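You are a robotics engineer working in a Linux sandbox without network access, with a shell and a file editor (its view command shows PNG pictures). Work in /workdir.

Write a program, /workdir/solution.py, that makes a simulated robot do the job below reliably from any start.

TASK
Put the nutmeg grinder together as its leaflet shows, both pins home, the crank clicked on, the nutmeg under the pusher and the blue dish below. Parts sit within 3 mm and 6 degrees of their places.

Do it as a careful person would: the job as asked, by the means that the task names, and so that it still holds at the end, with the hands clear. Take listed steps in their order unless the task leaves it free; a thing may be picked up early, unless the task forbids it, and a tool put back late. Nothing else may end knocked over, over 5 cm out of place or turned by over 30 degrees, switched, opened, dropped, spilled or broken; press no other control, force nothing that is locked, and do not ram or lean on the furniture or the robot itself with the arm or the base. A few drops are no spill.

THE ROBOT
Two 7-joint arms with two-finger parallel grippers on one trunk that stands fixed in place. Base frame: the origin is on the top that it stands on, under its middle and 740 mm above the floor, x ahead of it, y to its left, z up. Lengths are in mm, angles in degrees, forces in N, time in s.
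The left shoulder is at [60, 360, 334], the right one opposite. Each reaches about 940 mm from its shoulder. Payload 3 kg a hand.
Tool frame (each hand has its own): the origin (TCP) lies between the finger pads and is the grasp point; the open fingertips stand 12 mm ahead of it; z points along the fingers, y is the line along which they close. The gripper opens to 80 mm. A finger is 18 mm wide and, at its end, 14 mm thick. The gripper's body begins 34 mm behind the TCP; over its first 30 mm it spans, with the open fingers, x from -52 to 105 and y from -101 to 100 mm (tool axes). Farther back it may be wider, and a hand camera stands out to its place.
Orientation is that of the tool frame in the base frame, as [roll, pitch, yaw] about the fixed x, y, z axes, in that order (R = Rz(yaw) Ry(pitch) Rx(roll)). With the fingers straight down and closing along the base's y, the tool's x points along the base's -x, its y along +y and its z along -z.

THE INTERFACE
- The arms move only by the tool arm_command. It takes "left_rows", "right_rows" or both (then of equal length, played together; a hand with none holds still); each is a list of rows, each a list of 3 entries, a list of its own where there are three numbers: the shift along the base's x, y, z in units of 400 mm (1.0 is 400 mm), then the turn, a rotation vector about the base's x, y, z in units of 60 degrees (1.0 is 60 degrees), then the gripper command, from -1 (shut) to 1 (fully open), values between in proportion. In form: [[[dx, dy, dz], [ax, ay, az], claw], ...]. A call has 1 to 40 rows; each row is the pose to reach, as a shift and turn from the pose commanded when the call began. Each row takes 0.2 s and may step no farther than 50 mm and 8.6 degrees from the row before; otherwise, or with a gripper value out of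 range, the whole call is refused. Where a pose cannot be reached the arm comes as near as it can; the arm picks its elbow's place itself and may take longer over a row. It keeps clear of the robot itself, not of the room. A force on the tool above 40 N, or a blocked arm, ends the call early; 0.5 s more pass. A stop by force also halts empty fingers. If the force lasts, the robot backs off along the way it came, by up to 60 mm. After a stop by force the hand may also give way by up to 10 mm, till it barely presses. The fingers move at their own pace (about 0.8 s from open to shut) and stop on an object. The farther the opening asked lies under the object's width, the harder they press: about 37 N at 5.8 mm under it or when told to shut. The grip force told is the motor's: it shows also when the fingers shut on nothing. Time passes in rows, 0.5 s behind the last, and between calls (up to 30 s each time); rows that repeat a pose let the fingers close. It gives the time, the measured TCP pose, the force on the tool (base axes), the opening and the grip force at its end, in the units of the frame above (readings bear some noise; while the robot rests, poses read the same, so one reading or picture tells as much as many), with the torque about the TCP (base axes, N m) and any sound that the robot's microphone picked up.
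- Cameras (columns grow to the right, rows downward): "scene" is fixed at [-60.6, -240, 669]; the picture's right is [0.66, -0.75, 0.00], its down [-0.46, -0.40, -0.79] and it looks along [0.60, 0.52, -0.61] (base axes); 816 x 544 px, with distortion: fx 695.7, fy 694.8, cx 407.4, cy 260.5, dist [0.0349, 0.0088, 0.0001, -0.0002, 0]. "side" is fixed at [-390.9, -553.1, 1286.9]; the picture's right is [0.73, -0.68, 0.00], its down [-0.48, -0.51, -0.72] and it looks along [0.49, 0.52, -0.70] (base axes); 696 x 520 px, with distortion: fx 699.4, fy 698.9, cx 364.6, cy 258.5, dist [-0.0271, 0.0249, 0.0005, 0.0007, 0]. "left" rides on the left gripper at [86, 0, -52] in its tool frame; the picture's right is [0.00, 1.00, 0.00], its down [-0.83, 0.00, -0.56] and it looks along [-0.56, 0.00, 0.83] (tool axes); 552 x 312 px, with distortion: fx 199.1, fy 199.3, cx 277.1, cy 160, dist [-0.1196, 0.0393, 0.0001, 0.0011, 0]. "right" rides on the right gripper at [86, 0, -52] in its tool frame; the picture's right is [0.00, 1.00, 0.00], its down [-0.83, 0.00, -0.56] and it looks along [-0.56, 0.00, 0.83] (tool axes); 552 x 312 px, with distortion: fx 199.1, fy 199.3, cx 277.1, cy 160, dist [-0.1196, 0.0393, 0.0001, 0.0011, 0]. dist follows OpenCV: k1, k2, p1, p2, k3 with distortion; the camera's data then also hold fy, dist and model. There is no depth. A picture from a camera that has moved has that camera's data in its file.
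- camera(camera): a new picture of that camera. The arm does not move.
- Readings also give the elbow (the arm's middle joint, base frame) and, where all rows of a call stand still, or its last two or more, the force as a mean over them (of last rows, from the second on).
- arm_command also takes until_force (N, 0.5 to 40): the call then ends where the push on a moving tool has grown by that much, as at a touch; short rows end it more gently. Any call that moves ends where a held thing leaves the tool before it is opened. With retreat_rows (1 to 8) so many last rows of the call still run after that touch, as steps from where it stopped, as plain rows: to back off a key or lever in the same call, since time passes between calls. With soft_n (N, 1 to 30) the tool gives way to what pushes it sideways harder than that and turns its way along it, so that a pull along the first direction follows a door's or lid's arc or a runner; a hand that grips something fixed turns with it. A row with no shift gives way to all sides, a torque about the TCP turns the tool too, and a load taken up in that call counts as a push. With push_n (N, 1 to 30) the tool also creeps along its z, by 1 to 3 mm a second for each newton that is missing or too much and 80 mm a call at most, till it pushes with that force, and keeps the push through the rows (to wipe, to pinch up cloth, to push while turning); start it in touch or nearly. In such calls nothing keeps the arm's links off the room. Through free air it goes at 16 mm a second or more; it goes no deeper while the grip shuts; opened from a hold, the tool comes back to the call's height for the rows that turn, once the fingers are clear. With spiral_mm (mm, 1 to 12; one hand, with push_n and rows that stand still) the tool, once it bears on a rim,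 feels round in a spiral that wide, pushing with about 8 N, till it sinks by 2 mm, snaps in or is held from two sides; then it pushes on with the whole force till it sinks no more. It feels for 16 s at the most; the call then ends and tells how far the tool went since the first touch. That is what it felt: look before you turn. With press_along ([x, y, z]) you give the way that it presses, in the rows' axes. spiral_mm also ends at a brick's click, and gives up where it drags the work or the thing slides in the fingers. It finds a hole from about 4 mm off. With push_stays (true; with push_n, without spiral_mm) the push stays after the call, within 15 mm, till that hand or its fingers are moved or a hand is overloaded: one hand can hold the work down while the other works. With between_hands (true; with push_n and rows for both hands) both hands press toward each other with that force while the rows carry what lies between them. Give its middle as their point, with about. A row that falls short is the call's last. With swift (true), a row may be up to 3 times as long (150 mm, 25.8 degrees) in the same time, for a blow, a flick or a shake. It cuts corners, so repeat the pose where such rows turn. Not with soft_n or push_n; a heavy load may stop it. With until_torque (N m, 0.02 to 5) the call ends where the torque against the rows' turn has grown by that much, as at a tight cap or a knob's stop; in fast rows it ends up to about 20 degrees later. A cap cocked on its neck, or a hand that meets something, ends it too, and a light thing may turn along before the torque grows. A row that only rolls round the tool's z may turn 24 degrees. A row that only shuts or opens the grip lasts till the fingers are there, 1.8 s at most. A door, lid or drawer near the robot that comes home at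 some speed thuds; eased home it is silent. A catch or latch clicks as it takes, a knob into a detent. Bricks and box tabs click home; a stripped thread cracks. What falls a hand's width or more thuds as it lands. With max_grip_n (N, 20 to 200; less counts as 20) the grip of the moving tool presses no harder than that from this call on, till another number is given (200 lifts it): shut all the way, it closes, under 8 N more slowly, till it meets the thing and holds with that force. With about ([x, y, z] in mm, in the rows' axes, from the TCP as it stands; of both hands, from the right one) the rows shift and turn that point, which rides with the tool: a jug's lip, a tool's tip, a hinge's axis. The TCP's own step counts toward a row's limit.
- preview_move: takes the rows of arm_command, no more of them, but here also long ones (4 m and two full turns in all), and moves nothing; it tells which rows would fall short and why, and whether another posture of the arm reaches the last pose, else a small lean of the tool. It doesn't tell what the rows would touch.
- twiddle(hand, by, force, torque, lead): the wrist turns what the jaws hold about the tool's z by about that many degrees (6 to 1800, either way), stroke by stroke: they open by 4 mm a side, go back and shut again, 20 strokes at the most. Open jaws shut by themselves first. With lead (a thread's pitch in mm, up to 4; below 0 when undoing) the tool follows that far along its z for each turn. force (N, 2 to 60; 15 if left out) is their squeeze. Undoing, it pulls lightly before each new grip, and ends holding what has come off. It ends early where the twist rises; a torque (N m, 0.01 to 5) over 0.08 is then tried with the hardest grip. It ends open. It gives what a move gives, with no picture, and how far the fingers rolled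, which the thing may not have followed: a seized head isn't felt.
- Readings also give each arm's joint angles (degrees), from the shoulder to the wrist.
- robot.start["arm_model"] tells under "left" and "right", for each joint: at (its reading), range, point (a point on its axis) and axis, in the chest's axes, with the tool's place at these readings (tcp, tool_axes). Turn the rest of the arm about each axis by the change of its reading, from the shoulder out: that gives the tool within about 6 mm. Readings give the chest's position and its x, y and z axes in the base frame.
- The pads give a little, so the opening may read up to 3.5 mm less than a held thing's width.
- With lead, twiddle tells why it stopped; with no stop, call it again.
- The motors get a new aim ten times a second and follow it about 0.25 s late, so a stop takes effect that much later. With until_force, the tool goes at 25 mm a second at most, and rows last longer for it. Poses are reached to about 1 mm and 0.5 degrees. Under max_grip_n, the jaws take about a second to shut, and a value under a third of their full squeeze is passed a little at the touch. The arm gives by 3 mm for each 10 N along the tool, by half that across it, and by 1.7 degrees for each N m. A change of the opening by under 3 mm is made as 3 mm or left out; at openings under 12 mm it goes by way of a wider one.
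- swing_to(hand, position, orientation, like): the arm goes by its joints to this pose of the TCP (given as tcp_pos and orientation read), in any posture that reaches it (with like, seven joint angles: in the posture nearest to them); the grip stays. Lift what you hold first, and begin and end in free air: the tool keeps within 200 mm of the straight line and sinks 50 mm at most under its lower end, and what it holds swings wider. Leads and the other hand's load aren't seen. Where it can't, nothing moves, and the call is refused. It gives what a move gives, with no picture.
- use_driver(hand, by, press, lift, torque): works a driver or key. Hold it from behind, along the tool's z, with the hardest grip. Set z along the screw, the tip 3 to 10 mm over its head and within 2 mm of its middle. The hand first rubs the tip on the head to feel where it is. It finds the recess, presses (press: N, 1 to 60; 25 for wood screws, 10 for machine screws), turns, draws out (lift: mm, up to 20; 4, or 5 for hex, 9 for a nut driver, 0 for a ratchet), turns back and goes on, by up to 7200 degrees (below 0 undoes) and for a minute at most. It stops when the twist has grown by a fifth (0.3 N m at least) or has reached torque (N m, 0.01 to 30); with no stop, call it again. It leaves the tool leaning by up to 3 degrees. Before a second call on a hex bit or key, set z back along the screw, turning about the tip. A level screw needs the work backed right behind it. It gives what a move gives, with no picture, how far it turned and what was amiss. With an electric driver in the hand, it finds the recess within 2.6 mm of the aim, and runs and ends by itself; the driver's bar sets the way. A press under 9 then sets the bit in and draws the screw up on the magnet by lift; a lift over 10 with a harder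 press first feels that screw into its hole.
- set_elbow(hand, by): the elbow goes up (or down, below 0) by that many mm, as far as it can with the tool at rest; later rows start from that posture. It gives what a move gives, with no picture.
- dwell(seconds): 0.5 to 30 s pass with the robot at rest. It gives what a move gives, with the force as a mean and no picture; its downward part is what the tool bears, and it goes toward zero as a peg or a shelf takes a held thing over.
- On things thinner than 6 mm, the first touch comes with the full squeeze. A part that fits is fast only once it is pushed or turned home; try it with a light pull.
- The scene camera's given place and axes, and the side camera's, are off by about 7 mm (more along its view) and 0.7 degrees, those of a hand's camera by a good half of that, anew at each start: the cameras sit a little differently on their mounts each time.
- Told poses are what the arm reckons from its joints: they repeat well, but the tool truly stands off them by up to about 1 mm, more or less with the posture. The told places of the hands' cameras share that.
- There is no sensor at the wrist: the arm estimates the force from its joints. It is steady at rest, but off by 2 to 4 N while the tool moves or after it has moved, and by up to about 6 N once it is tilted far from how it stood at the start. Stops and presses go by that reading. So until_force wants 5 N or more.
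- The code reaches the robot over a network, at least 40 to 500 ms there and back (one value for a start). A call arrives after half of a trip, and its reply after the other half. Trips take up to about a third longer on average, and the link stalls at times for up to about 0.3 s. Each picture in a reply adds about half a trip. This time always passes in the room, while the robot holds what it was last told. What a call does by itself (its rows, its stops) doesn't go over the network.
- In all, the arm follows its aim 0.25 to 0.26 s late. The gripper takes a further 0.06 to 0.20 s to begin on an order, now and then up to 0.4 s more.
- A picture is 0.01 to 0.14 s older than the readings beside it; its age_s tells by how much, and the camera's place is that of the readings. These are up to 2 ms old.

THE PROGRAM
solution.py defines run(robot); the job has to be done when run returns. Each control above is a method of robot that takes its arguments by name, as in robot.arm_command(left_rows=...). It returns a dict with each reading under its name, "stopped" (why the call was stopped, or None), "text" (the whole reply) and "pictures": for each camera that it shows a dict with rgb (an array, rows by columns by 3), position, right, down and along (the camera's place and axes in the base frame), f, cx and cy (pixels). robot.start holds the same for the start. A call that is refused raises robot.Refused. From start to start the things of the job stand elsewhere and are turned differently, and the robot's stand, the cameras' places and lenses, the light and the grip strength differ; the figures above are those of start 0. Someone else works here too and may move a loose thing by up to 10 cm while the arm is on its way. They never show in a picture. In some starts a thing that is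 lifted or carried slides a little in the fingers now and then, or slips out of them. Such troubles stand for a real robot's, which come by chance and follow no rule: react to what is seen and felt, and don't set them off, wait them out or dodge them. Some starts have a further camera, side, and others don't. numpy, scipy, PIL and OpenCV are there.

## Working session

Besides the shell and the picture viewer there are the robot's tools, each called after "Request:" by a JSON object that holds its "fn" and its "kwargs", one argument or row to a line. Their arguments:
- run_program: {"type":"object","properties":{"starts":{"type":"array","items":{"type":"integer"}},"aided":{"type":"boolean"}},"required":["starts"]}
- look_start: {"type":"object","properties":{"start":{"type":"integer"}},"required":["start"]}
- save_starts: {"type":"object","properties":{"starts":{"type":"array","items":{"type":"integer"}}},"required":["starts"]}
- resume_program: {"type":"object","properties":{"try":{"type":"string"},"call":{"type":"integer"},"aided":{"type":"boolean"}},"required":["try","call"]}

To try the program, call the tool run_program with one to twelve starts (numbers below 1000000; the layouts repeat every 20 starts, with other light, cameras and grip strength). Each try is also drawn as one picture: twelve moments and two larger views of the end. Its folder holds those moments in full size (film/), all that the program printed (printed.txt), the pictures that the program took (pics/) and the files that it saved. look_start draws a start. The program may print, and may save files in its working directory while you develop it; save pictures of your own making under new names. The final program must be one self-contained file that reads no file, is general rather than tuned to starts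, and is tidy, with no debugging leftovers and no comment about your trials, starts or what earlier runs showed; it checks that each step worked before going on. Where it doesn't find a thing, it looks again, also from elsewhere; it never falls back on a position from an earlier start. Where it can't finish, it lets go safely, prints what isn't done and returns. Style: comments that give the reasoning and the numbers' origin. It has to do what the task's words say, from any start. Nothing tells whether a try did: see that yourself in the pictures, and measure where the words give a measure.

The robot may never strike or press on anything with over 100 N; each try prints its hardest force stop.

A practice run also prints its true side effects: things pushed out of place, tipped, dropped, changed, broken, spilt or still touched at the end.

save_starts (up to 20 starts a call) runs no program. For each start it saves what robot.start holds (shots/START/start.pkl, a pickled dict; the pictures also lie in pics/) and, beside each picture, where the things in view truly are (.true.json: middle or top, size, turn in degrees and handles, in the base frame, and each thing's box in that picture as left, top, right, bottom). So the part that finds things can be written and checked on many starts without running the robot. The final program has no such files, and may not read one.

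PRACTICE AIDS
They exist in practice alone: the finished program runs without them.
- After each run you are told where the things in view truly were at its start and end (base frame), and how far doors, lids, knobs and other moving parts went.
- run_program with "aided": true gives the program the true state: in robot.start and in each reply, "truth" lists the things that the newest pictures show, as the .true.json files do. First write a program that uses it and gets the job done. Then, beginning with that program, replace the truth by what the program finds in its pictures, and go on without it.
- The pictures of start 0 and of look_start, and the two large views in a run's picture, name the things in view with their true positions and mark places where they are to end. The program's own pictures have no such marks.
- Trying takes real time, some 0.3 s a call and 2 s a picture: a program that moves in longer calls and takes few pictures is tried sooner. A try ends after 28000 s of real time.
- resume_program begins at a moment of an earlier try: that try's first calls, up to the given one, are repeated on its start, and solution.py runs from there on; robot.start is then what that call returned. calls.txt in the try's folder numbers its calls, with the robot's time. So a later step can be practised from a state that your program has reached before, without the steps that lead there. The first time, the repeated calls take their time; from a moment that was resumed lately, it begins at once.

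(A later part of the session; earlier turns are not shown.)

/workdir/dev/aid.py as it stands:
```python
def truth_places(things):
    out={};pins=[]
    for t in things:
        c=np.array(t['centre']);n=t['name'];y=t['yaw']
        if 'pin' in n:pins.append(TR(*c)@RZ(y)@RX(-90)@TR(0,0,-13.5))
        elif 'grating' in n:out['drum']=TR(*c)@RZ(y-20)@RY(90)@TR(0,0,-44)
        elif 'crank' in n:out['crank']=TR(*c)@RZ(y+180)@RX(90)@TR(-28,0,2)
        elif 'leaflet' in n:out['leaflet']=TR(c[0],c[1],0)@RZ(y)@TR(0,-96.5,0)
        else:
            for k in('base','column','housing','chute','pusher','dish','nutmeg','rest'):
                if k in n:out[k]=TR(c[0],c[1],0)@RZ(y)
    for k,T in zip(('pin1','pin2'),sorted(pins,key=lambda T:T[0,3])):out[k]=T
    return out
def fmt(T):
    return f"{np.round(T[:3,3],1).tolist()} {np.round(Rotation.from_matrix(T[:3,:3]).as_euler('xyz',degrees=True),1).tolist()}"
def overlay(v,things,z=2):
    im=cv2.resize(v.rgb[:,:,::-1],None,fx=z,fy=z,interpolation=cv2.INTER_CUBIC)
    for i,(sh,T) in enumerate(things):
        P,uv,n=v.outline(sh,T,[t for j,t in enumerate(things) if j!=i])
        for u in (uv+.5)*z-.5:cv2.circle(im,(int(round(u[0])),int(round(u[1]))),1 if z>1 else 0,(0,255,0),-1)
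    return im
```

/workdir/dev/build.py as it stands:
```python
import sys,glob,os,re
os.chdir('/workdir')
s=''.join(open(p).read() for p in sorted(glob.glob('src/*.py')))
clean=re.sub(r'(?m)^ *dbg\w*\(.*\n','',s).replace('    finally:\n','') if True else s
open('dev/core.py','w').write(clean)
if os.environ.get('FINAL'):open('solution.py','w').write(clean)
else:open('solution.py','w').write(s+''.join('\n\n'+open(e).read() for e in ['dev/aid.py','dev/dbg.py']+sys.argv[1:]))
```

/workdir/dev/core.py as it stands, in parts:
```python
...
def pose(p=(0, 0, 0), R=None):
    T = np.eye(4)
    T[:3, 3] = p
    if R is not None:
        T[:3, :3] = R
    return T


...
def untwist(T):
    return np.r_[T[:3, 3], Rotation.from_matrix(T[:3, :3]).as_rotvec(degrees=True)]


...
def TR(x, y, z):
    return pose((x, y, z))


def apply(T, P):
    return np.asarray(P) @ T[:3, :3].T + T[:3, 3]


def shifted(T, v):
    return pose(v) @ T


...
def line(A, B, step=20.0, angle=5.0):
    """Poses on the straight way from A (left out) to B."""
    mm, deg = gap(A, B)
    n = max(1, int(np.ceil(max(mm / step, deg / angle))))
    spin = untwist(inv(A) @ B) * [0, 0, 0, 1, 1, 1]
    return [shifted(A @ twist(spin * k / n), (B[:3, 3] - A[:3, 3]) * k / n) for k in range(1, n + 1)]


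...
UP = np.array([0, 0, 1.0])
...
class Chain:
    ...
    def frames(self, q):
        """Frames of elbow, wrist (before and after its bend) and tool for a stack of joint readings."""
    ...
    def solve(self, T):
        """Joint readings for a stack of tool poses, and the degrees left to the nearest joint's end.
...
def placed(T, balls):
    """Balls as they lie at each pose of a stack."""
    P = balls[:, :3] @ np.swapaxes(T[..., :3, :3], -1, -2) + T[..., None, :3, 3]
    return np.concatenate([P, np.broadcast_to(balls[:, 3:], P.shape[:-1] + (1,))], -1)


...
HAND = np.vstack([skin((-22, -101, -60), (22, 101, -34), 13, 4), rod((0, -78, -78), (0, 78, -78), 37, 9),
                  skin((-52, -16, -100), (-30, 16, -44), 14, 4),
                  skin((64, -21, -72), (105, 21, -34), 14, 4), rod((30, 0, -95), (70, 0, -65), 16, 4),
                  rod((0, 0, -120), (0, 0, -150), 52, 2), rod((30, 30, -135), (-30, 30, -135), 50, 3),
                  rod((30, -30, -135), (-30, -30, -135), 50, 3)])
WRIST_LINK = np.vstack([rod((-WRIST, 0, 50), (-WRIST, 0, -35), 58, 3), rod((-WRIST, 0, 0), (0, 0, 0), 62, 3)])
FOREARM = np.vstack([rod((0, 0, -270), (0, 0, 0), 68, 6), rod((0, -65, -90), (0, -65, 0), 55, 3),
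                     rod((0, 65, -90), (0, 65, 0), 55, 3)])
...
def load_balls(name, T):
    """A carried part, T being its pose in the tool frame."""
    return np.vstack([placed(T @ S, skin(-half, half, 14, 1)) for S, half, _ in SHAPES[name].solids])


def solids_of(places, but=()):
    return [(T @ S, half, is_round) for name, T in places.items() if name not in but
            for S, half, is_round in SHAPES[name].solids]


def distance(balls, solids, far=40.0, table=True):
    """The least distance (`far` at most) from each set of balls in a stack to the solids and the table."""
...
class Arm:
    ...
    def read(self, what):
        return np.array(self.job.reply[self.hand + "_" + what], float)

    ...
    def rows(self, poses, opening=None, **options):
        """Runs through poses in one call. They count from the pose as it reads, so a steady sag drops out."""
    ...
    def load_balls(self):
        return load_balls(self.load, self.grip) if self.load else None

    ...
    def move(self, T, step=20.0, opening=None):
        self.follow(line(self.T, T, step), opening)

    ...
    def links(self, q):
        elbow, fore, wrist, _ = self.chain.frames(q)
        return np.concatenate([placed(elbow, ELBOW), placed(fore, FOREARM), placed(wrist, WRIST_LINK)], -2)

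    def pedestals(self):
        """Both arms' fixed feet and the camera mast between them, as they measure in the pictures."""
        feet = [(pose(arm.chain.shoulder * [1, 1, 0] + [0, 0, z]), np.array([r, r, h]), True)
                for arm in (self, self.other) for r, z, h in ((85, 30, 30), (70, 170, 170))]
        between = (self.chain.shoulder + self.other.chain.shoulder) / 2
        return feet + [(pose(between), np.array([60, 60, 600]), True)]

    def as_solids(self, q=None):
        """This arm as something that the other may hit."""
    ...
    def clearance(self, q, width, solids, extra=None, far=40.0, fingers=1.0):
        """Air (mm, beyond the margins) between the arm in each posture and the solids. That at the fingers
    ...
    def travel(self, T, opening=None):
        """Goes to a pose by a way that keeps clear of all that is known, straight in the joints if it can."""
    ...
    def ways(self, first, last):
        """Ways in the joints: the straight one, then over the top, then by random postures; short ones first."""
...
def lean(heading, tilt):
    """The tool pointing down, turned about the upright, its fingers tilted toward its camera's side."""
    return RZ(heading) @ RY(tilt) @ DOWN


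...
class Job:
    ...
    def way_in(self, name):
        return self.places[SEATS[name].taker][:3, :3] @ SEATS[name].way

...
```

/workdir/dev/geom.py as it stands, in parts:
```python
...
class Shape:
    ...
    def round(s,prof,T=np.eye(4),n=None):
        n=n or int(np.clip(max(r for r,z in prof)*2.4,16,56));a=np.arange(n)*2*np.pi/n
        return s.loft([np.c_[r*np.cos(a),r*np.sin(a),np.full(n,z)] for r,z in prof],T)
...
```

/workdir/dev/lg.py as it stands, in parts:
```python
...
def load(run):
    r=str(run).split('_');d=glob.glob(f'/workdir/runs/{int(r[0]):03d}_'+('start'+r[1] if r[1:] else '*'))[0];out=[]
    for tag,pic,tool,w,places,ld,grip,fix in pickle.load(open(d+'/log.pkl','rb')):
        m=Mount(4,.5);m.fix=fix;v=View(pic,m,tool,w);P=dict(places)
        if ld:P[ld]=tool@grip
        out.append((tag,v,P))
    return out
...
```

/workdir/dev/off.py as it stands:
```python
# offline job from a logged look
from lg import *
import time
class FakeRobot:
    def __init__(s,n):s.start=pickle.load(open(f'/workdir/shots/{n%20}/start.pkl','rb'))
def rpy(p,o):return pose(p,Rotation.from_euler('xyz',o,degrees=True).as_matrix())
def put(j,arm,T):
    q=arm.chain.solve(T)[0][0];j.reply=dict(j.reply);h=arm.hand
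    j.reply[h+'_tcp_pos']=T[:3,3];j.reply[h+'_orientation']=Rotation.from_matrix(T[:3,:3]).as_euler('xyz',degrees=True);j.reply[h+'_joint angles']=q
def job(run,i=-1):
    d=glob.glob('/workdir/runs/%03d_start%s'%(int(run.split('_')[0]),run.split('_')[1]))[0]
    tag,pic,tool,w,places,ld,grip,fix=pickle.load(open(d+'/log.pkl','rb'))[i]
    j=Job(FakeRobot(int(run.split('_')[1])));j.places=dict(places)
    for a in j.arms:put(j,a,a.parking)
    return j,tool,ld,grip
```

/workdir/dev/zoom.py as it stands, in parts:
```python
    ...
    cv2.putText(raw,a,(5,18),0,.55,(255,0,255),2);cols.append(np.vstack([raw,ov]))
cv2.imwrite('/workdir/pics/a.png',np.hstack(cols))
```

View /workdir/runs/031_start5/film.png

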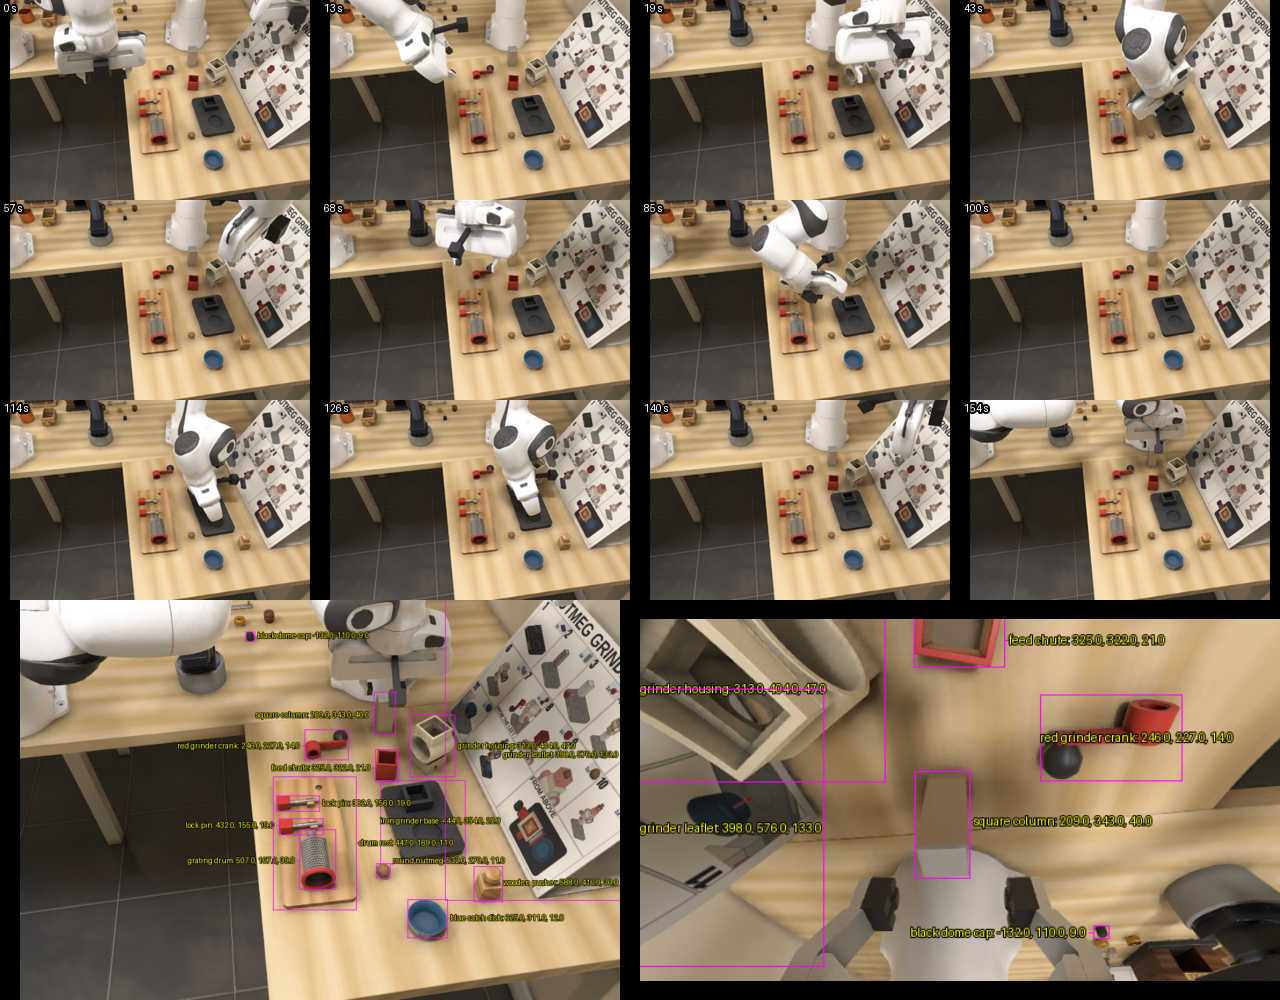

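```bash
cd /workdir; cat > dev/exp6.py <<'E'
def run(robot):
    j=Job(robot);j.places={}
    j.right.travel(j.right.parking);j.left.move(shifted(j.left.T,[0,-60,40]));j.left.travel(j.left.parking)
    rng=np.random.default_rng(1);out=[]
    for arm,N in((j.right,420),(j.left,200)):
        n=0
        sh=j.left.chain.shoulder
        while n<N:
            T=TR(rng.uniform(150,330),rng.uniform(100,540),rng.uniform(15,170))@lean(rng.uniform(0,360),rng.uniform(-45,45))
            q,room=arm.chain.solve(T)
            if room[0]<3:continue
            B=placed(T,HAND)
            if B[:,2].min()<8:continue
            if arm is j.right:B=np.vstack([B,arm.links(q[0])])
            d=distance(B[None],[(pose(sh*[1,1,0]+[0,0,200]),np.array([70,70,200]),True)],200,False)[0]
            if not -25<d<45:continue
            qs=np.linspace(arm.read('joint angles'),q[0],8)[1:]
            now=arm.T;rows=[]
            for S in list(arm.chain.frames(qs)[3][:-1])+[T]:
                rows.append([((S[:3,3]-now[:3,3])/400).tolist(),(untwist(S@inv(now))[3:]/60).tolist(),1])
            try:r=robot.preview_move(**{arm.hand+'_rows':rows});t=r['text']
            except robot.Refused as e:t='REFUSED '+str(e)
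            out.append((arm.hand,T,q[0],d,t));n+=1
    pickle.dump((out,j.left.read('joint angles'),j.right.read('joint angles')),open('prev.pkl','wb'))
E
python3 dev/build.py dev/exp6.py
```

```text
(no output)
```

Request:
{"fn": "run_program", "kwargs": {
  "starts": [5],
  "aided": true
}}

```text
start 5: the program ran to its end; ended at 67 s after 624 calls; force stops 0; side effects: none; picture: runs/032_start5/film.png
truly, at the start (base frame, mm): iron grinder base middle [465.0, 355.0, 20.0], turned 2.0 degrees; square column middle [209.0, 343.0, 40.0], turned 177.0 degrees; lock pin middle [382.0, 156.0, 19.0], turned -2.0 degrees; grinder housing middle [313.0, 404.0, 47.0], turned -64.0 degrees; lock pin middle [432.0, 155.0, 19.0], turned -2.0 degrees; grating drum middle [507.0, 167.0, 39.0], turned -161.0 degrees; feed chute middle [325.0, 322.0, 21.0], turned 75.0 degrees; round nutmeg middle [532.0, 270.0, 11.0], turned 108.0 degrees; wooden pusher middle [588.0, 416.0, 30.0], turned -3.0 degrees; blue catch dish middle [625.0, 311.0, 12.0], turned -129.0 degrees; red grinder crank middle [246.0, 227.0, 14.0], turned -91.0 degrees; grinder leaflet middle [398.0, 576.0, 133.0], turned 2.0 degrees; drum rest middle [447.0, 169.0, 11.0], turned -2.0 degrees
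truly, at the end (base frame, mm): iron grinder base middle [465.0, 355.0, 20.0], turned 2.0 degrees; square column middle [209.0, 343.0, 40.0], turned 177.0 degrees; lock pin middle [382.0, 156.0, 19.0], turned -2.0 degrees; grinder housing middle [313.0, 404.0, 47.0], turned -64.0 degrees; lock pin middle [432.0, 155.0, 19.0], turned -2.0 degrees; grating drum middle [507.0, 167.0, 39.0], turned -161.0 degrees; feed chute middle [325.0, 322.0, 21.0], turned 75.0 degrees; round nutmeg middle [532.0, 270.0, 11.0], turned 108.0 degrees; wooden pusher middle [588.0, 416.0, 30.0], turned -3.0 degrees; blue catch dish middle [625.0, 311.0, 12.0], turned -129.0 degrees; red grinder crank middle [246.0, 227.0, 14.0], turned -91.0 degrees
```

```bash
cd /workdir; python3 - <<'E'
import pickle,re,collections
o,ql,qr=pickle.load(open('runs/032_start5/prev.pkl','rb'))
print(ql,qr)
c=collections.Counter((h,re.sub(r'[-\d.]+','#',t)[:230]) for h,T,q,d,t in o)
for k,v in c.most_common(9):print(v,k)
E
```

```text
[-24.5 -19.1  17.4 116.1   5.7  82.1  81.1] [ 23.  -23.   -8.5 144.2  -3.9  58.6  17.2]
153 ('right', 'every row is in reach')
148 ('left', 'every row is in reach')
89 ('right', 'right hand would fall short: row # (row #: the arm would meet the other arm; short by # mm and # degrees; no clear posture reaches the last pose from here; it does with the tool turned by [#, #, #] degrees about the base axes)')
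31 ('right', "right hand would fall short: row # (row #: the arm would meet the robot's body; short by # mm and # degrees; no clear posture reaches the last pose from here; it does with the tool turned by [#, #, #] degrees about the base axes)")
25 ('right', 'right hand would fall short: row # (row #: the arm would meet the other arm; short by # mm and # degrees; another posture of the arm reaches the last pose)')
22 ('right', "right hand would fall short: row #, # (row #: the arm would meet the robot's body; short by # mm and # degrees; another posture of the arm reaches the last pose)")
14 ('right', "right hand would fall short: row # (row #: the arm would meet the robot's body; short by # mm and # degrees; no clear posture reaches the last pose from here)")
13 ('right', "right hand would fall short: row #, #, # (row #: the arm would meet the robot's body; short by # mm and # degrees; no clear posture reaches the last pose from here; it does with the tool turned by [#, #, #] degrees about the base ")
13 ('right', 'right hand would fall short: row # (row #: the arm would meet the other arm; short by # mm and # degrees; no clear posture reaches the last pose from here)')
```

```bash
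cd /workdir; export OMP_NUM_THREADS=1 OPENBLAS_NUM_THREADS=1; cat > dev/t16.py <<'E'
from off import *
import re
o,ql,qr=pickle.load(open('/workdir/runs/032_start5/prev.pkl','rb'))
j=Job(FakeRobot(5));sh=j.left.chain.shoulder
rows=[]
for h,T,q,d,t in o:
    a=j.right if h=='right' else j.left
    e,f,w,tl=a.chain.frames(q)
    def dist(B,S):return distance(B[None],S,300,False)[0]
    col=[(pose(sh*[1,1,0]+[0,0,170]),np.array([70,70,170]),True)];foot=[(pose(sh*[1,1,0]+[0,0,30]),np.array([85,85,30]),True)]
    mast=[(pose([60,0,300]),np.array([60,60,600]),True)]
    ball=lambda B:(np.linalg.norm(B[:,:3]-sh,axis=1)-B[:,3]).min()
    H=placed(tl,HAND);LK=a.links(q)
    why='ok' if 'every' in t else 'other' if 'other arm' in t else 'body' if "body" in t else t[:60]
    m=re.search(r'short by ([\d.]+) mm and ([\d.]+)',t);first=re.search(r'short: row ([\d, ]+)',t)
    rows.append((h,why,first and first.group(1).strip(),m and float(m.group(1)),dist(H,col),dist(H,foot),dist(LK,col),ball(LK),ball(H),dist(LK,mast),'another' in t,T[:3,3].round(),q.round()))
import collections
for h in('right','left'):
  for why in set(r[1] for r in rows if r[0]==h):
    R=[r for r in rows if r[0]==h and r[1]==why];A=np.array([r[4:10] for r in R],float)
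    print(h,why,len(R),collections.Counter(r[2] for r in R).most_common(4));print('   Hcol Hfoot Lcol Lball Hball mast');print(np.percentile(A,[0,10,50,90,100],axis=0).round())
pickle.dump(rows,open('/tmp/rows.pkl','wb'))
E
python3 dev/t16.py
```

```text
right right hand would fall short: row 5, 6, 7 (row 5: joint 7 at  6 [('5, 6, 7', 6)]
   Hcol Hfoot Lcol Lball Hball mast
[[  1.  25. -24.  58. 124. -84.]
 [  5.  30. -19.  65. 125. -84.]
 [ 24.  79.  -9. 101. 147. -78.]
 [ 48. 113.  64. 140. 187. -54.]
 [ 65. 135.  90. 161. 189. -48.]]
right body 106 [('7', 51), ('6, 7', 32), ('5, 6, 7', 23)]
   Hcol Hfoot Lcol Lball Hball mast
[[-24. -19. -19.  57.  69. -92.]
 [-14.   8.  -4.  80. 111. -74.]
 [ 14.  46.  32. 111. 152. -53.]
 [ 38. 110.  68. 148. 189. -38.]
 [ 66. 162.  93. 170. 208.  -6.]]
right right hand would fall short: row 6, 7 (row 6: the arm is str 3 [('6, 7', 3)]
   Hcol Hfoot Lcol Lball Hball mast
[[ 25.  53. -10.  90. 152. -86.]
 [ 28.  65.  -9.  92. 156. -86.]
 [ 38. 115.  -4.  98. 171. -85.]
 [ 56. 119.   8. 106. 183. -83.]
 [ 60. 120.  11. 108. 186. -83.]]
right right hand would fall short: row 6, 7 (row 6: joint 7 at its 11 [('6, 7', 11)]
   Hcol Hfoot Lcol Lball Hball mast
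[[ 13.  34. -24.  76. 128. -90.]
 [ 15.  44.  -4.  84. 131. -81.]
 [ 40.  92.  34. 109. 153. -63.]
 [ 76. 141.  72. 153. 186. -16.]
 [ 91. 145. 101. 198. 227.  -9.]]
right right hand would fall short: row 7 (row 7: the arm is stretc 1 [('7', 1)]
   Hcol Hfoot Lcol Lball Hball mast
[[ 65. 143.   5.  87. 158. -79.]
 [ 65. 143.   5.  87. 158. -79.]
 [ 65. 143.   5.  87. 158. -79.]
 [ 65. 143.   5.  87. 158. -79.]
 [ 65. 143.   5.  87. 158. -79.]]
right ok 153 [(None, 153)]
   Hcol Hfoot Lcol Lball Hball mast
[[-14.  18. -24.  63.  95. -92.]
 [ 17.  32.  11.  96. 126. -75.]
 [ 34.  72.  41. 120. 164. -54.]
 [ 60. 130.  79. 152. 205. -32.]
 [ 91. 161. 113. 182. 233.  -9.]]
right other 139 [('7', 127), ('6, 7', 12)]
   Hcol Hfoot Lcol Lball Hball mast
[[-23.  -9. -24.  48.  71. -97.]
 [-11.  21. -17.  58.  98. -83.]
 [ 15.  88.  20.  93. 138. -59.]
 [ 45. 135.  57. 132. 172. -34.]
 [ 80. 165. 105. 181. 208.  -1.]]
right right hand would fall short: row 5, 6, 7 (row 5: joint 2, 7  1 [('5, 6, 7', 1)]
   Hcol Hfoot Lcol Lball Hball mast
[[ 70. 141.  43. 112. 165. -66.]
 [ 70. 141.  43. 112. 165. -66.]
 [ 70. 141.  43. 112. 165. -66.]
 [ 70. 141.  43. 112. 165. -66.]
 [ 70. 141.  43. 112. 165. -66.]]
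left left hand would fall short: row 6, 7 (row 6: joint 7 at its  5 [('6, 7', 5)]
   Hcol Hfoot Lcol Lball Hball mast
[[ 31.  22.  26.  96. 203. -37.]
 [ 33.  24.  26.  96. 205. -28.]
 [ 38.  26.  39.  96. 209.   6.]
 [ 40.  36.  40.  96. 210.  59.]
 [ 41.  38.  40.  96. 210.  75.]]
left body 12 [('7', 8), ('4, 5, 6', 3), ('4, 5, 6, 7', 1)]
   Hcol Hfoot Lcol Lball Hball mast
[[  0.  -8.  22.  96. 191.  14.]
 [  2.  -5.  24.  96. 194.  31.]
 [  8.   7.  34.  96. 208. 180.]
 [ 43.  33.  46.  96. 214. 261.]
 [ 44.  51.  67.  96. 218. 270.]]
left left hand would fall short: row 7 (row 7: joint 5, 7 at its  8 [('7', 8)]
   Hcol Hfoot Lcol Lball Hball mast
[[ 29.  14.  26.  96. 203.  81.]
 [ 29.  16.  27.  96. 206.  87.]
 [ 34.  24.  42.  96. 218. 165.]
 [ 42.  34.  52.  96. 228. 204.]
 [ 45.  37.  60.  96. 231. 240.]]
left left hand would fall short: row 4, 5, 6, 7 (row 4: joint 7 a 3 [('4, 5, 6, 7', 3)]
   Hcol Hfoot Lcol Lball Hball mast
[[ 11.   6.  29.  96. 191. 139.]
 [ 16.  10.  29.  96. 194. 141.]
 [ 34.  26.  31.  96. 204. 151.]
 [ 38.  32.  40.  96. 210. 161.]
 [ 39.  33.  42.  96. 212. 164.]]
left left hand would fall short: row 4, 5, 6, 7 (row 4: joint 2,  1 [('4, 5, 6, 7', 1)]
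   Hcol Hfoot Lcol Lball Hball mast
[[ 40.  31.  27.  96. 206. 118.]
 [ 40.  31.  27.  96. 206. 118.]
 [ 40.  31.  27.  96. 206. 118.]
 [ 40.  31.  27.  96. 206. 118.]
 [ 40.  31.  27.  96. 206. 118.]]
left ok 148 [(None, 148)]
   Hcol Hfoot Lcol Lball Hball mast
[[ 13.   8.  21.  95. 124.  25.]
 [ 24.  20.  28.  96. 157.  88.]
 [ 37.  42.  68.  96. 209. 194.]
 [ 43. 137.  87.  96. 224. 249.]
 [ 44. 174.  89.  96. 238. 260.]]
left left hand would fall short: row 6 (row 6: joint 5, 7 at its  2 [('6', 2)]
   Hcol Hfoot Lcol Lball Hball mast
[[ 22.  17.  28.  96. 195.  20.]
 [ 23.  18.  28.  96. 196.  28.]
 [ 27.  22.  29.  96. 198.  58.]
 [ 31.  26.  30.  96. 201.  89.]
 [ 32.  27.  30.  96. 202.  97.]]
left left hand would fall short: row 5, 6, 7 (row 5: joint 5, 7 a 2 [('5, 6, 7', 2)]
   Hcol Hfoot Lcol Lball Hball mast
[[ 37.  26.  26.  96. 208.  -3.]
 [ 37.  26.  27.  96. 209.  -3.]
 [ 38.  26.  32.  96. 211.  -2.]
 [ 38.  27.  36.  96. 213.  -0.]
 [ 38.  27.  37.  96. 214.   0.]]
left left hand would fall short: row 6, 7 (row 6: joint 5, 7 at i 6 [('6, 7', 6)]
   Hcol Hfoot Lcol Lball Hball mast
[[ 17.   8.  25.  96. 189.  -7.]
 [ 24.  16.  29.  96. 197.   8.]
 [ 42.  32.  39.  96. 211.  98.]
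 [ 42.  38.  46.  96. 217. 176.]
 [ 43.  38.  49.  96. 218. 192.]]
left left hand would fall short: row 5, 6, 7 (row 5: joint 7 at i 1 [('5, 6, 7', 1)]
   Hcol Hfoot Lcol Lball Hball mast
[[ 10.   3.  41.  96. 197. 258.]
 [ 10.   3.  41.  96. 197. 258.]
 [ 10.   3.  41.  96. 197. 258.]
 [ 10.   3.  41.  96. 197. 258.]
 [ 10.   3.  41.  96. 197. 258.]]
left left hand would fall short: row 4, 5, 6 (row 4: joint 7 at i 9 [('4, 5, 6', 9)]
   Hcol Hfoot Lcol Lball Hball mast
[[ 20.  15.  35.  96. 188. 157.]
 [ 23.  17.  37.  96. 190. 185.]
 [ 30.  22.  42.  96. 201. 244.]
 [ 40.  32.  55.  96. 213. 251.]
 [ 43.  33.  66.  96. 214. 253.]]
left left hand would fall short: row 5, 6 (row 5: joint 7 at its  3 [('5, 6', 3)]
   Hcol Hfoot Lcol Lball Hball mast
[[ 18.  11.  33.  96. 196. 247.]
 [ 23.  16.  34.  96. 199. 249.]
 [ 42.  36.  37.  96. 212. 255.]
 [ 42.  37.  43.  96. 213. 259.]
 [ 42.  37.  45.  96. 213. 260.]]
```

```bash
cd /workdir; export OMP_NUM_THREADS=1 OPENBLAS_NUM_THREADS=1; cat > dev/t17.py <<'E'
from off import *
import re
from scipy.optimize import minimize
o,ql,qr=pickle.load(open('/workdir/runs/032_start5/prev.pkl','rb'))
j=Job(FakeRobot(5));sh=j.left.chain.shoulder
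def seg(P,a,b):
    a,b=np.array(a,float),np.array(b,float);t=np.clip((P-a)@(b-a)/((b-a)@(b-a)),0,1);return np.linalg.norm(P-a-t[:,None]*(b-a),axis=1)
X=[];Y=[];Z=[]
for h,T,q,d,t in o:
    if h!='right':continue
    y=0 if 'every' in t else 1 if 'other arm' in t else 2 if 'body' in t else 3
    if y==3:continue
    e,f,w,tl=j.right.chain.frames(q)
    L=lambda F,a,b:apply(F,np.linspace(a,b,12))
    G=[L(tl,(0,-70,-70),(0,70,-70)),L(tl,(86,0,-52),(86,0,-53)),L(tl,(0,0,-100),(0,0,-207)),L(w,(-88,0,0),(0,0,0)),L(f,(0,0,0),(0,0,-384)),L(tl,(0,-40,0),(0,40,0))]
    X.append([seg(g,sh*[1,1,0],sh).min() for g in G]);Y.append(y)
    m=re.search(r'short by ([\d.]+) mm and ([\d.]+)',t)
    Z.append([*e[:3,3],*f[:3,3],float(m.group(1)) if m else 0,'another' in t])
X,Y,Z=map(np.array,(X,Y,Z))
k=Y<2
def loss(p,s):
    m=(X[k]-p).min(1);return np.logaddexp(0,np.where(Y[k]==1,m,-m)/s).sum()
p=np.array([130,110,140,140,140,90.])
for s in(10,5,3):p=minimize(loss,p,args=(s,),method='Nelder-Mead',options=dict(maxiter=4000)).x
m=(X-p).min(1);print(p.round(),'wrong',((m[k]<0)!=(Y[k]==1)).sum(),k.sum(),np.bincount((X-p).argmin(1)[Y==1]))
print('other at',np.sort(m[Y==1])[-15:].round(),'ok at',np.sort(m[Y==0])[:15].round())
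import matplotlib;matplotlib.use('Agg');import matplotlib.pyplot as P
f,a=P.subplots(1,3,figsize=(15,5))
for y,c in((0,'g'),(1,'b'),(2,'r')):
    a[0].plot(Z[Y==y,0],Z[Y==y,1],c+'.');a[1].plot(Z[Y==y,3],Z[Y==y,4],c+'.');a[2].plot(Z[Y==y,3],Z[Y==y,5],c+'.')
a[0].set_title('elbow xy');a[1].set_title('wrist xy');a[2].set_title('wrist xz');P.savefig('/workdir/pics/a.png')
E
python3 dev/t17.py
```

```text
[137.  81. 182. 132. 133.  97.] wrong 72 292 [46  0 93]
other at [15. 15. 20. 21. 21. 22. 24. 25. 25. 26. 26. 32. 34. 39. 39.] ok at [-33. -31. -29. -27. -23. -22. -21. -19. -19. -19. -17. -15. -15. -14.
 -12.]Traceback (most recent call last):
  File "/workdir/dev/t17.py", line 27, in <module>
    import matplotlib;matplotlib.use('Agg');import matplotlib.pyplot as P
    ^^^^^^^^^^^^^^^^^
ModuleNotFoundError: No module named 'matplotlib'
```

View /workdir/pics/a.png

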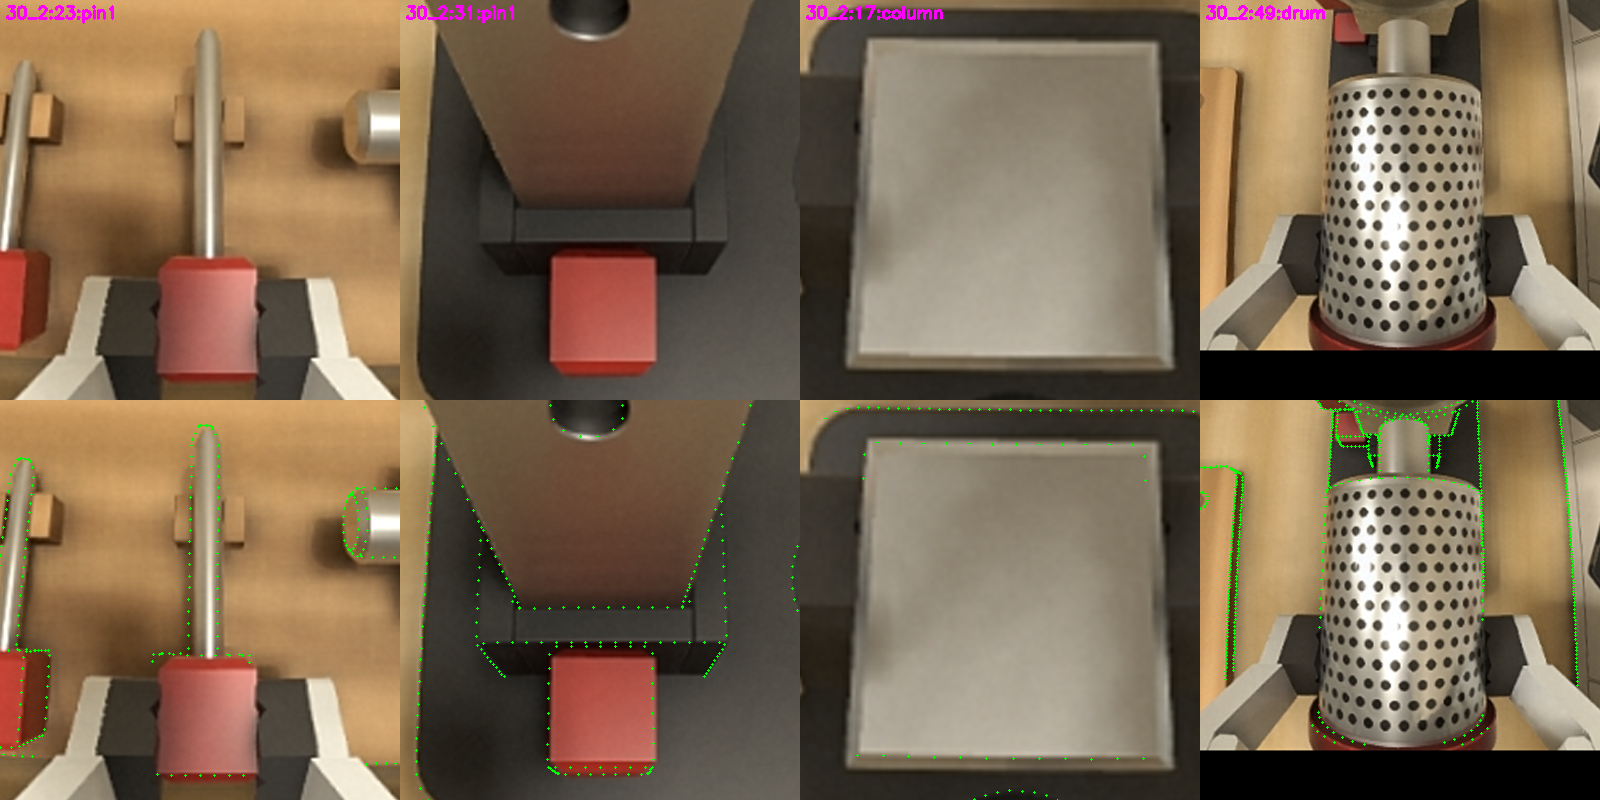

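```bash
cd /workdir; export OMP_NUM_THREADS=1 OPENBLAS_NUM_THREADS=1; cat > dev/plot.py <<'E'
import cv2,numpy as np
def scatter(x,y,c,title,S=480):
    im=np.full((S,S,3),255,np.uint8);x,y=np.array(x,float),np.array(y,float)
    fx=lambda v:int(30+(v-x.min())/(np.ptp(x)+1e-9)*(S-50));fy=lambda v:int(S-30-(v-y.min())/(np.ptp(y)+1e-9)*(S-60))
    for v in np.linspace(x.min(),x.max(),6):cv2.putText(im,f'{v:.0f}',(fx(v)-12,S-8),0,.4,(0,0,0));cv2.line(im,(fx(v),20),(fx(v),S-22),(225,)*3)
    for v in np.linspace(y.min(),y.max(),6):cv2.putText(im,f'{v:.0f}',(0,fy(v)),0,.4,(0,0,0));cv2.line(im,(25,fy(v)),(S,fy(v)),(225,)*3)
    for a,b,k in zip(x,y,c):cv2.circle(im,(fx(a),fy(b)),3,[(0,170,0),(255,0,0),(0,0,255),(0,0,0)][k],-1)
    cv2.putText(im,title,(40,15),0,.5,(0,0,0));return im
E
python3 - <<'E'
s=open('/workdir/dev/t17.py').read()
s=s[:s.index('import matplotlib')]+'''from plot import *
J=np.array([[*apply(T,[0,0,-207]),*T[:3,3]] for h,T,q,d,t in o if h=='right' and ('every' in t or 'other arm' in t or 'body' in t)])
cv2.imwrite('/workdir/pics/a.png',np.hstack([scatter(Z[:,3],Z[:,4],Y,'wrist xy'),scatter(J[:,0],J[:,1],Y,'j7 xy'),scatter(J[:,3],J[:,4],Y,'tcp xy')]))
'''
open('/workdir/dev/t17.py','w').write(s)
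E
python3 dev/t17.py
```

```text
[137.  81. 182. 132. 133.  97.] wrong 72 292 [46  0 93]
other at [15. 15. 20. 21. 21. 22. 24. 25. 25. 26. 26. 32. 34. 39. 39.] ok at [-33. -31. -29. -27. -23. -22. -21. -19. -19. -19. -17. -15. -15. -14.
 -12.]
```

View /workdir/pics/a.png

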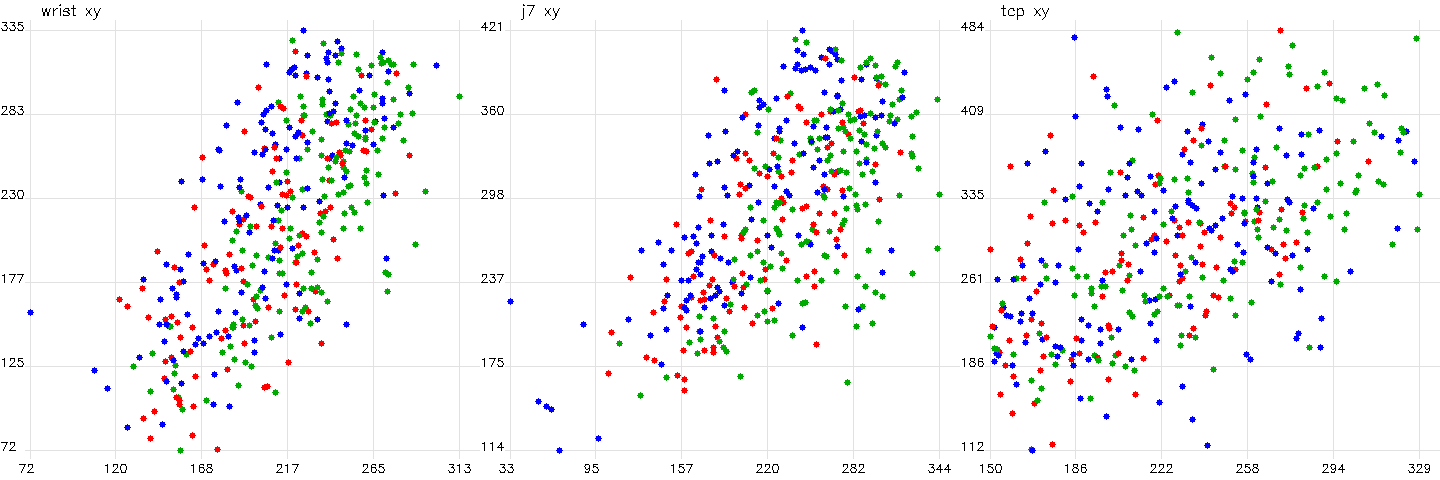

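```bash
cd /workdir; export OMP_NUM_THREADS=1 OPENBLAS_NUM_THREADS=1; cat >> dev/t17.py <<'E'
Q=np.array([q for h,T,q,d,t in o if h=='right' and ('every' in t or 'other arm' in t or 'body' in t)])
cv2.imwrite('/workdir/pics/a.png',np.hstack([scatter(Q[:,6],Q[:,4],Y,'q7 q5'),scatter(Q[:,6],m,Y,'q7 margin'),scatter(Q[:,4],m,Y,'q5 margin')]))
print(j.right.chain.limits.tolist())
E
python3 dev/t17.py | tail -1
```

```text
[[-164.0, 164.0], [-99.0, 99.0], [-164.0, 164.0], [6.0, 174.0], [-164.0, 164.0], [-33.0, 179.0], [-209.0, 119.0]]
```

View /workdir/pics/a.png

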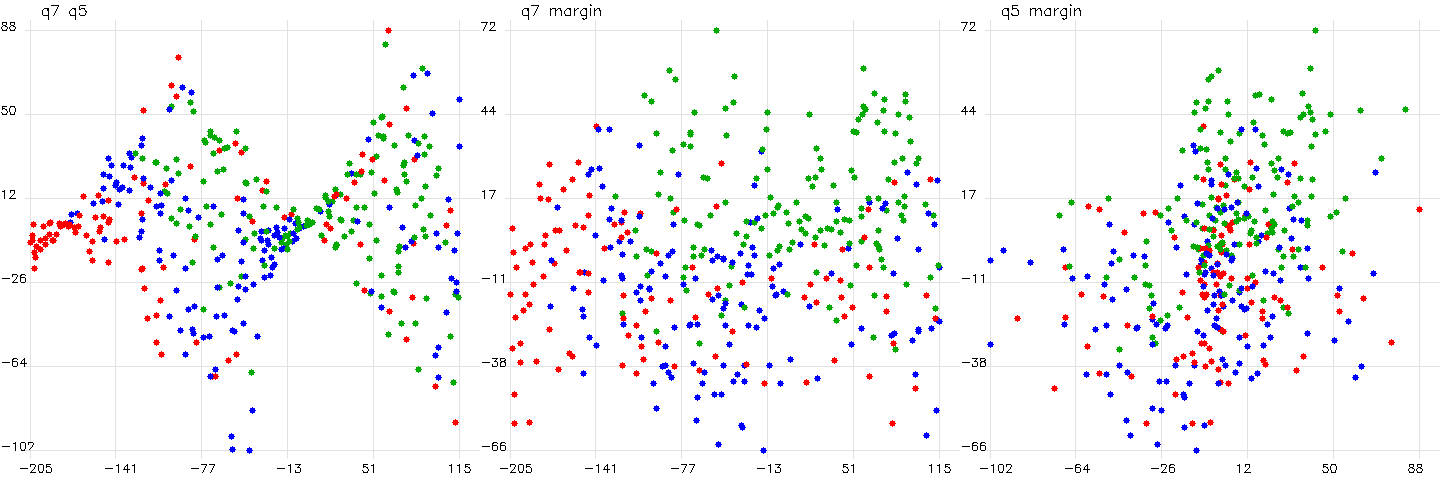

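```bash
cd /workdir; export OMP_NUM_THREADS=1 OPENBLAS_NUM_THREADS=1; cat >> dev/t17.py <<'E'
Y2=np.where(Y==0,0,np.where(Z[:,7]>0,3,Y));k=np.ones(len(Y),bool);Yo=Y;Y=np.where((Y2==1)|(Y2==2),1,0)
p=np.array([130,110,140,140,140,90.])
for s in(10,5,3):p=minimize(loss,p,args=(s,),method='Nelder-Mead',options=dict(maxiter=4000)).x
m=(X-p).min(1);print(p.round(),'wrong',((m[k]<0)!=(Y[k]==1)).sum(),k.sum(),np.bincount((X-p).argmin(1)[Y==1]))
cv2.imwrite('/workdir/pics/a.png',np.hstack([scatter(Q[:,6],m,Y2,'q7 margin'),scatter(Q[:,0],m,Y2,'q1 margin'),scatter(Z[:,6].clip(0,80),m,Y2,'short margin')]))
E
python3 dev/t17.py | tail -1
```

```text
[133. 118. 170. 112. 124.  93.] wrong 66 398 [79 21 82]
```

View /workdir/pics/a.png

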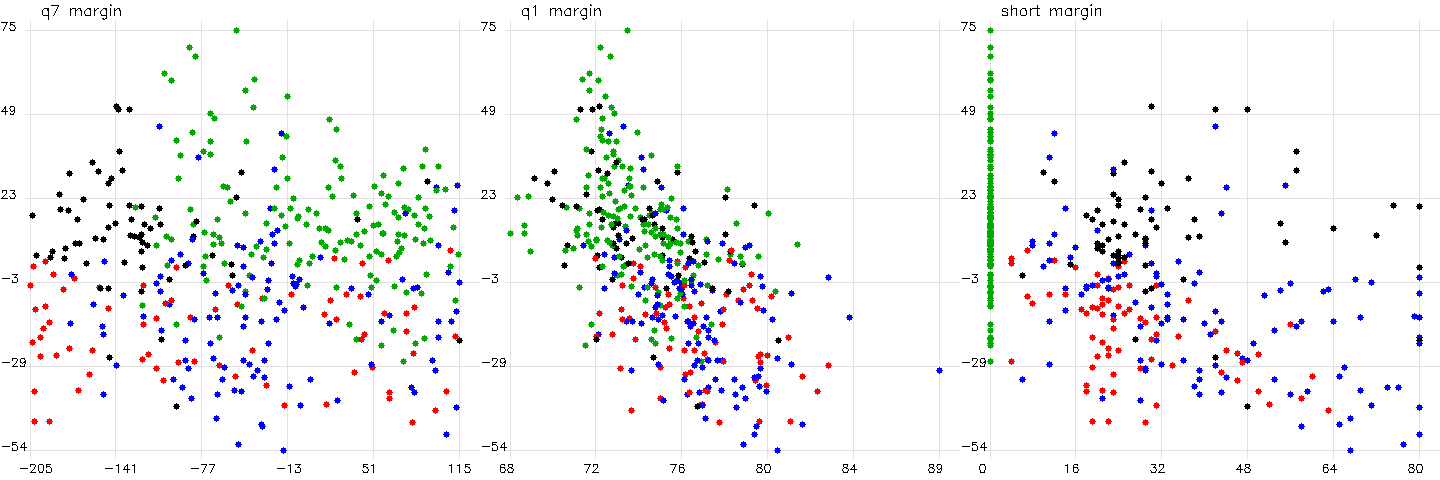

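```bash
cd /workdir; export OMP_NUM_THREADS=1 OPENBLAS_NUM_THREADS=1; cat > dev/t18.py <<'E'
from off import *
o,ql,qr=pickle.load(open('/workdir/runs/032_start5/prev.pkl','rb'))
j=Job(FakeRobot(5));sh=j.left.chain.shoulder
for hand,arm in(('right',j.right),('left',j.left)):
  O=[r for r in o if r[0]==hand];bad=np.array(['no clear' in r[4] for r in O]);Q=np.array([r[2] for r in O]);e,f,w,t=arm.chain.frames(Q)
  col=[(pose(sh*[1,1,0]+[0,0,200]),np.array([0,0,200]),True)]
  dH=distance(placed(t,HAND),col,300,False);dW=distance(placed(w,WRIST_LINK),col,300,False);dF=distance(placed(f,FOREARM),col,300,False)
  print(hand,len(O),bad.sum())
  for rh in(80,90,100,110):
    print(rh,[(rw,q1,int(k.sum()),int((k&bad).sum())) for rw in((60,90,110) if hand=='right' else (0,)) for q1 in((74,76,90) if hand=='right' else (999,)) for k in[(dH>rh)&(dW>rw)&(Q[:,0]<q1)]])
E
python3 dev/t18.py
```

```text
right 420 189
80 [(60, 74, 140, 19), (60, 76, 222, 42), (60, 90, 303, 85), (90, 74, 138, 18), (90, 76, 215, 38), (90, 90, 283, 70), (110, 74, 127, 14), (110, 76, 200, 34), (110, 90, 245, 50)]
90 [(60, 74, 126, 9), (60, 76, 189, 19), (60, 90, 241, 41), (90, 74, 125, 8), (90, 76, 186, 17), (90, 90, 230, 32), (110, 74, 118, 7), (110, 76, 175, 16), (110, 90, 204, 22)]
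100 [(60, 74, 100, 6), (60, 76, 142, 13), (60, 90, 169, 27), (90, 74, 100, 6), (90, 76, 141, 13), (90, 90, 164, 23), (110, 74, 93, 5), (110, 76, 131, 12), (110, 90, 145, 15)]
110 [(60, 74, 67, 3), (60, 76, 86, 8), (60, 90, 95, 15), (90, 74, 67, 3), (90, 76, 86, 8), (90, 90, 94, 14), (110, 74, 63, 3), (110, 76, 81, 8), (110, 90, 83, 9)]
left 200 12
80 [(0, 999, 192, 4)]
90 [(0, 999, 180, 1)]
100 [(0, 999, 143, 0)]
110 [(0, 999, 55, 0)]
```

```bash
cd /workdir; export OMP_NUM_THREADS=1 OPENBLAS_NUM_THREADS=1; cat > dev/t19.py <<'E'
from off import *
j,tool,ld,grip=job('31_4');a=j.right;put(j,a,tool);a.load,a.grip=ld,grip;j.reply['right_width']=26.5
P=dict(j.places);G=rpy([298.8,374.8,128.3],[179.6,-14.7,-3.1]);way=j.way_in('crank');T=shifted(G,-way*29+UP*5)
(q0,q1),room=a.chain.solve([a.T,T]);print(q0.round(),q1.round(),room)
sol=solids_of(P,but=[ld])+a.other.as_solids();q=np.linspace(q0,q1,12)
print(a.clearance(q,26,sol,a.load_balls()).round());t=a.chain.frames(q)[3]
print('hand-ped',distance(placed(t,HAND),a.pedestals()).round(),'load',distance(placed(t,a.load_balls()),sol).round(),'links',distance(a.links(q),sol).round(),'hand',distance(placed(t,HAND),sol).round(),sep='\n')
E
python3 dev/t19.py
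```

```text
[ 69.  37.   0. 114. -31.  26. -85.] [ 77.  52.   0.  70. -17.  58. -91.] [21.31329955 34.58245091]
[ 19.  16.  10.  -4. -20. -25. -20. -18. -11.  -1.   5.  12.]
hand-ped
[40. 40. 40. 40. 40. 40. 40. 40. 40. 38. 32. 25.]
load
[19. 26. 24. 29. 26. 26. 23. 11. 11. -1.  5. 12.]
links
[40. 40. 40. 40. 40. 40. 40. 40. 40. 40. 40. 40.]
hand
[ 27.  16.  10.  -4. -20. -25. -20. -18. -11.  -1.   8.  21.]
```

```bash
cd /workdir; export OMP_NUM_THREADS=1 OPENBLAS_NUM_THREADS=1; cat >> dev/t19.py <<'E'
print()
for i,w in zip(range(9),a.ways(q0,q1)):
  if i in(2,4,6):
    q=np.vstack([np.linspace(x,y,6) for x,y in zip(w,w[1:])]);t=a.chain.frames(q)[3]
    print(t[:,:3,3].round()[::6].tolist());print('hand-ped',distance(placed(t,HAND),a.pedestals()).round(),'load',distance(placed(t,a.load_balls()),sol).round(),'links',distance(a.links(q),sol).round(),'hand',distance(placed(t,HAND),sol).round(),sep='\n')
E
python3 dev/t19.py | tail -28
```

```text
[[281.0, 211.0, 38.0], [295.0, 216.0, 94.0], [274.0, 371.0, 205.0]]
hand-ped
[40. 40. 40. 40. 40. 40. 40. 40. 40. 40. 40. 28. 28. 27. 27. 26. 26. 25.]
load
[19. 30. 40. 40. 40. 40. 40. 25.  8.  8. 16. 40. 40. 34. 28. 16. 11. 12.]
links
[40. 40. 40. 40. 40. 40. 40. 40. 40. 40. 40. 35. 35. 40. 40. 40. 40. 40.]
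hand
[27. 23. 20. 15. 10.  7.  7. 15. 19. 40. 40. 40. 40. 40. 40. 40. 34. 21.]
[[281.0, 211.0, 38.0], [308.0, 215.0, 151.0], [277.0, 359.0, 275.0]]
hand-ped
[40. 40. 40. 40. 40. 40. 40. 40. 40. 40. 40. 40. 40. 33. 28. 27. 26. 25.]
load
[19. 40. 40. 40. 40. 40. 40. 30. 21. 40. 40. 40. 40. 40. 40. 34. 16. 12.]
links
[40. 40. 40. 40. 40. 40. 40. 40. 40. 40. 40. 29. 29. 28. 30. 40. 40. 40.]
hand
[27. 20. 10. 10. 21. 29. 29. 40. 40. 40. 40. 40. 40. 40. 40. 40. 40. 21.]
[[281.0, 211.0, 38.0], [320.0, 204.0, 228.0], [276.0, 332.0, 366.0]]
hand-ped
[40. 40. 40. 40. 40. 40. 40. 40. 40. 40. 40. 40. 40. 40. 40. 29. 27. 25.]
load
[19. 40. 40. 40. 40. 40. 40. 40. 40. 40. 40. 40. 40. 40. 40. 40. 29. 12.]
links
[ 40.  40.  40.  40.  40.  40.  40.  40.  40.  40.  16. -13. -13.  31.
  29.  29.  40.  40.]
hand
[27. 13. 16. 29. 40. 40. 40. 40. 40. 40. 40. 40. 40. 40. 40. 40. 40. 21.]
```

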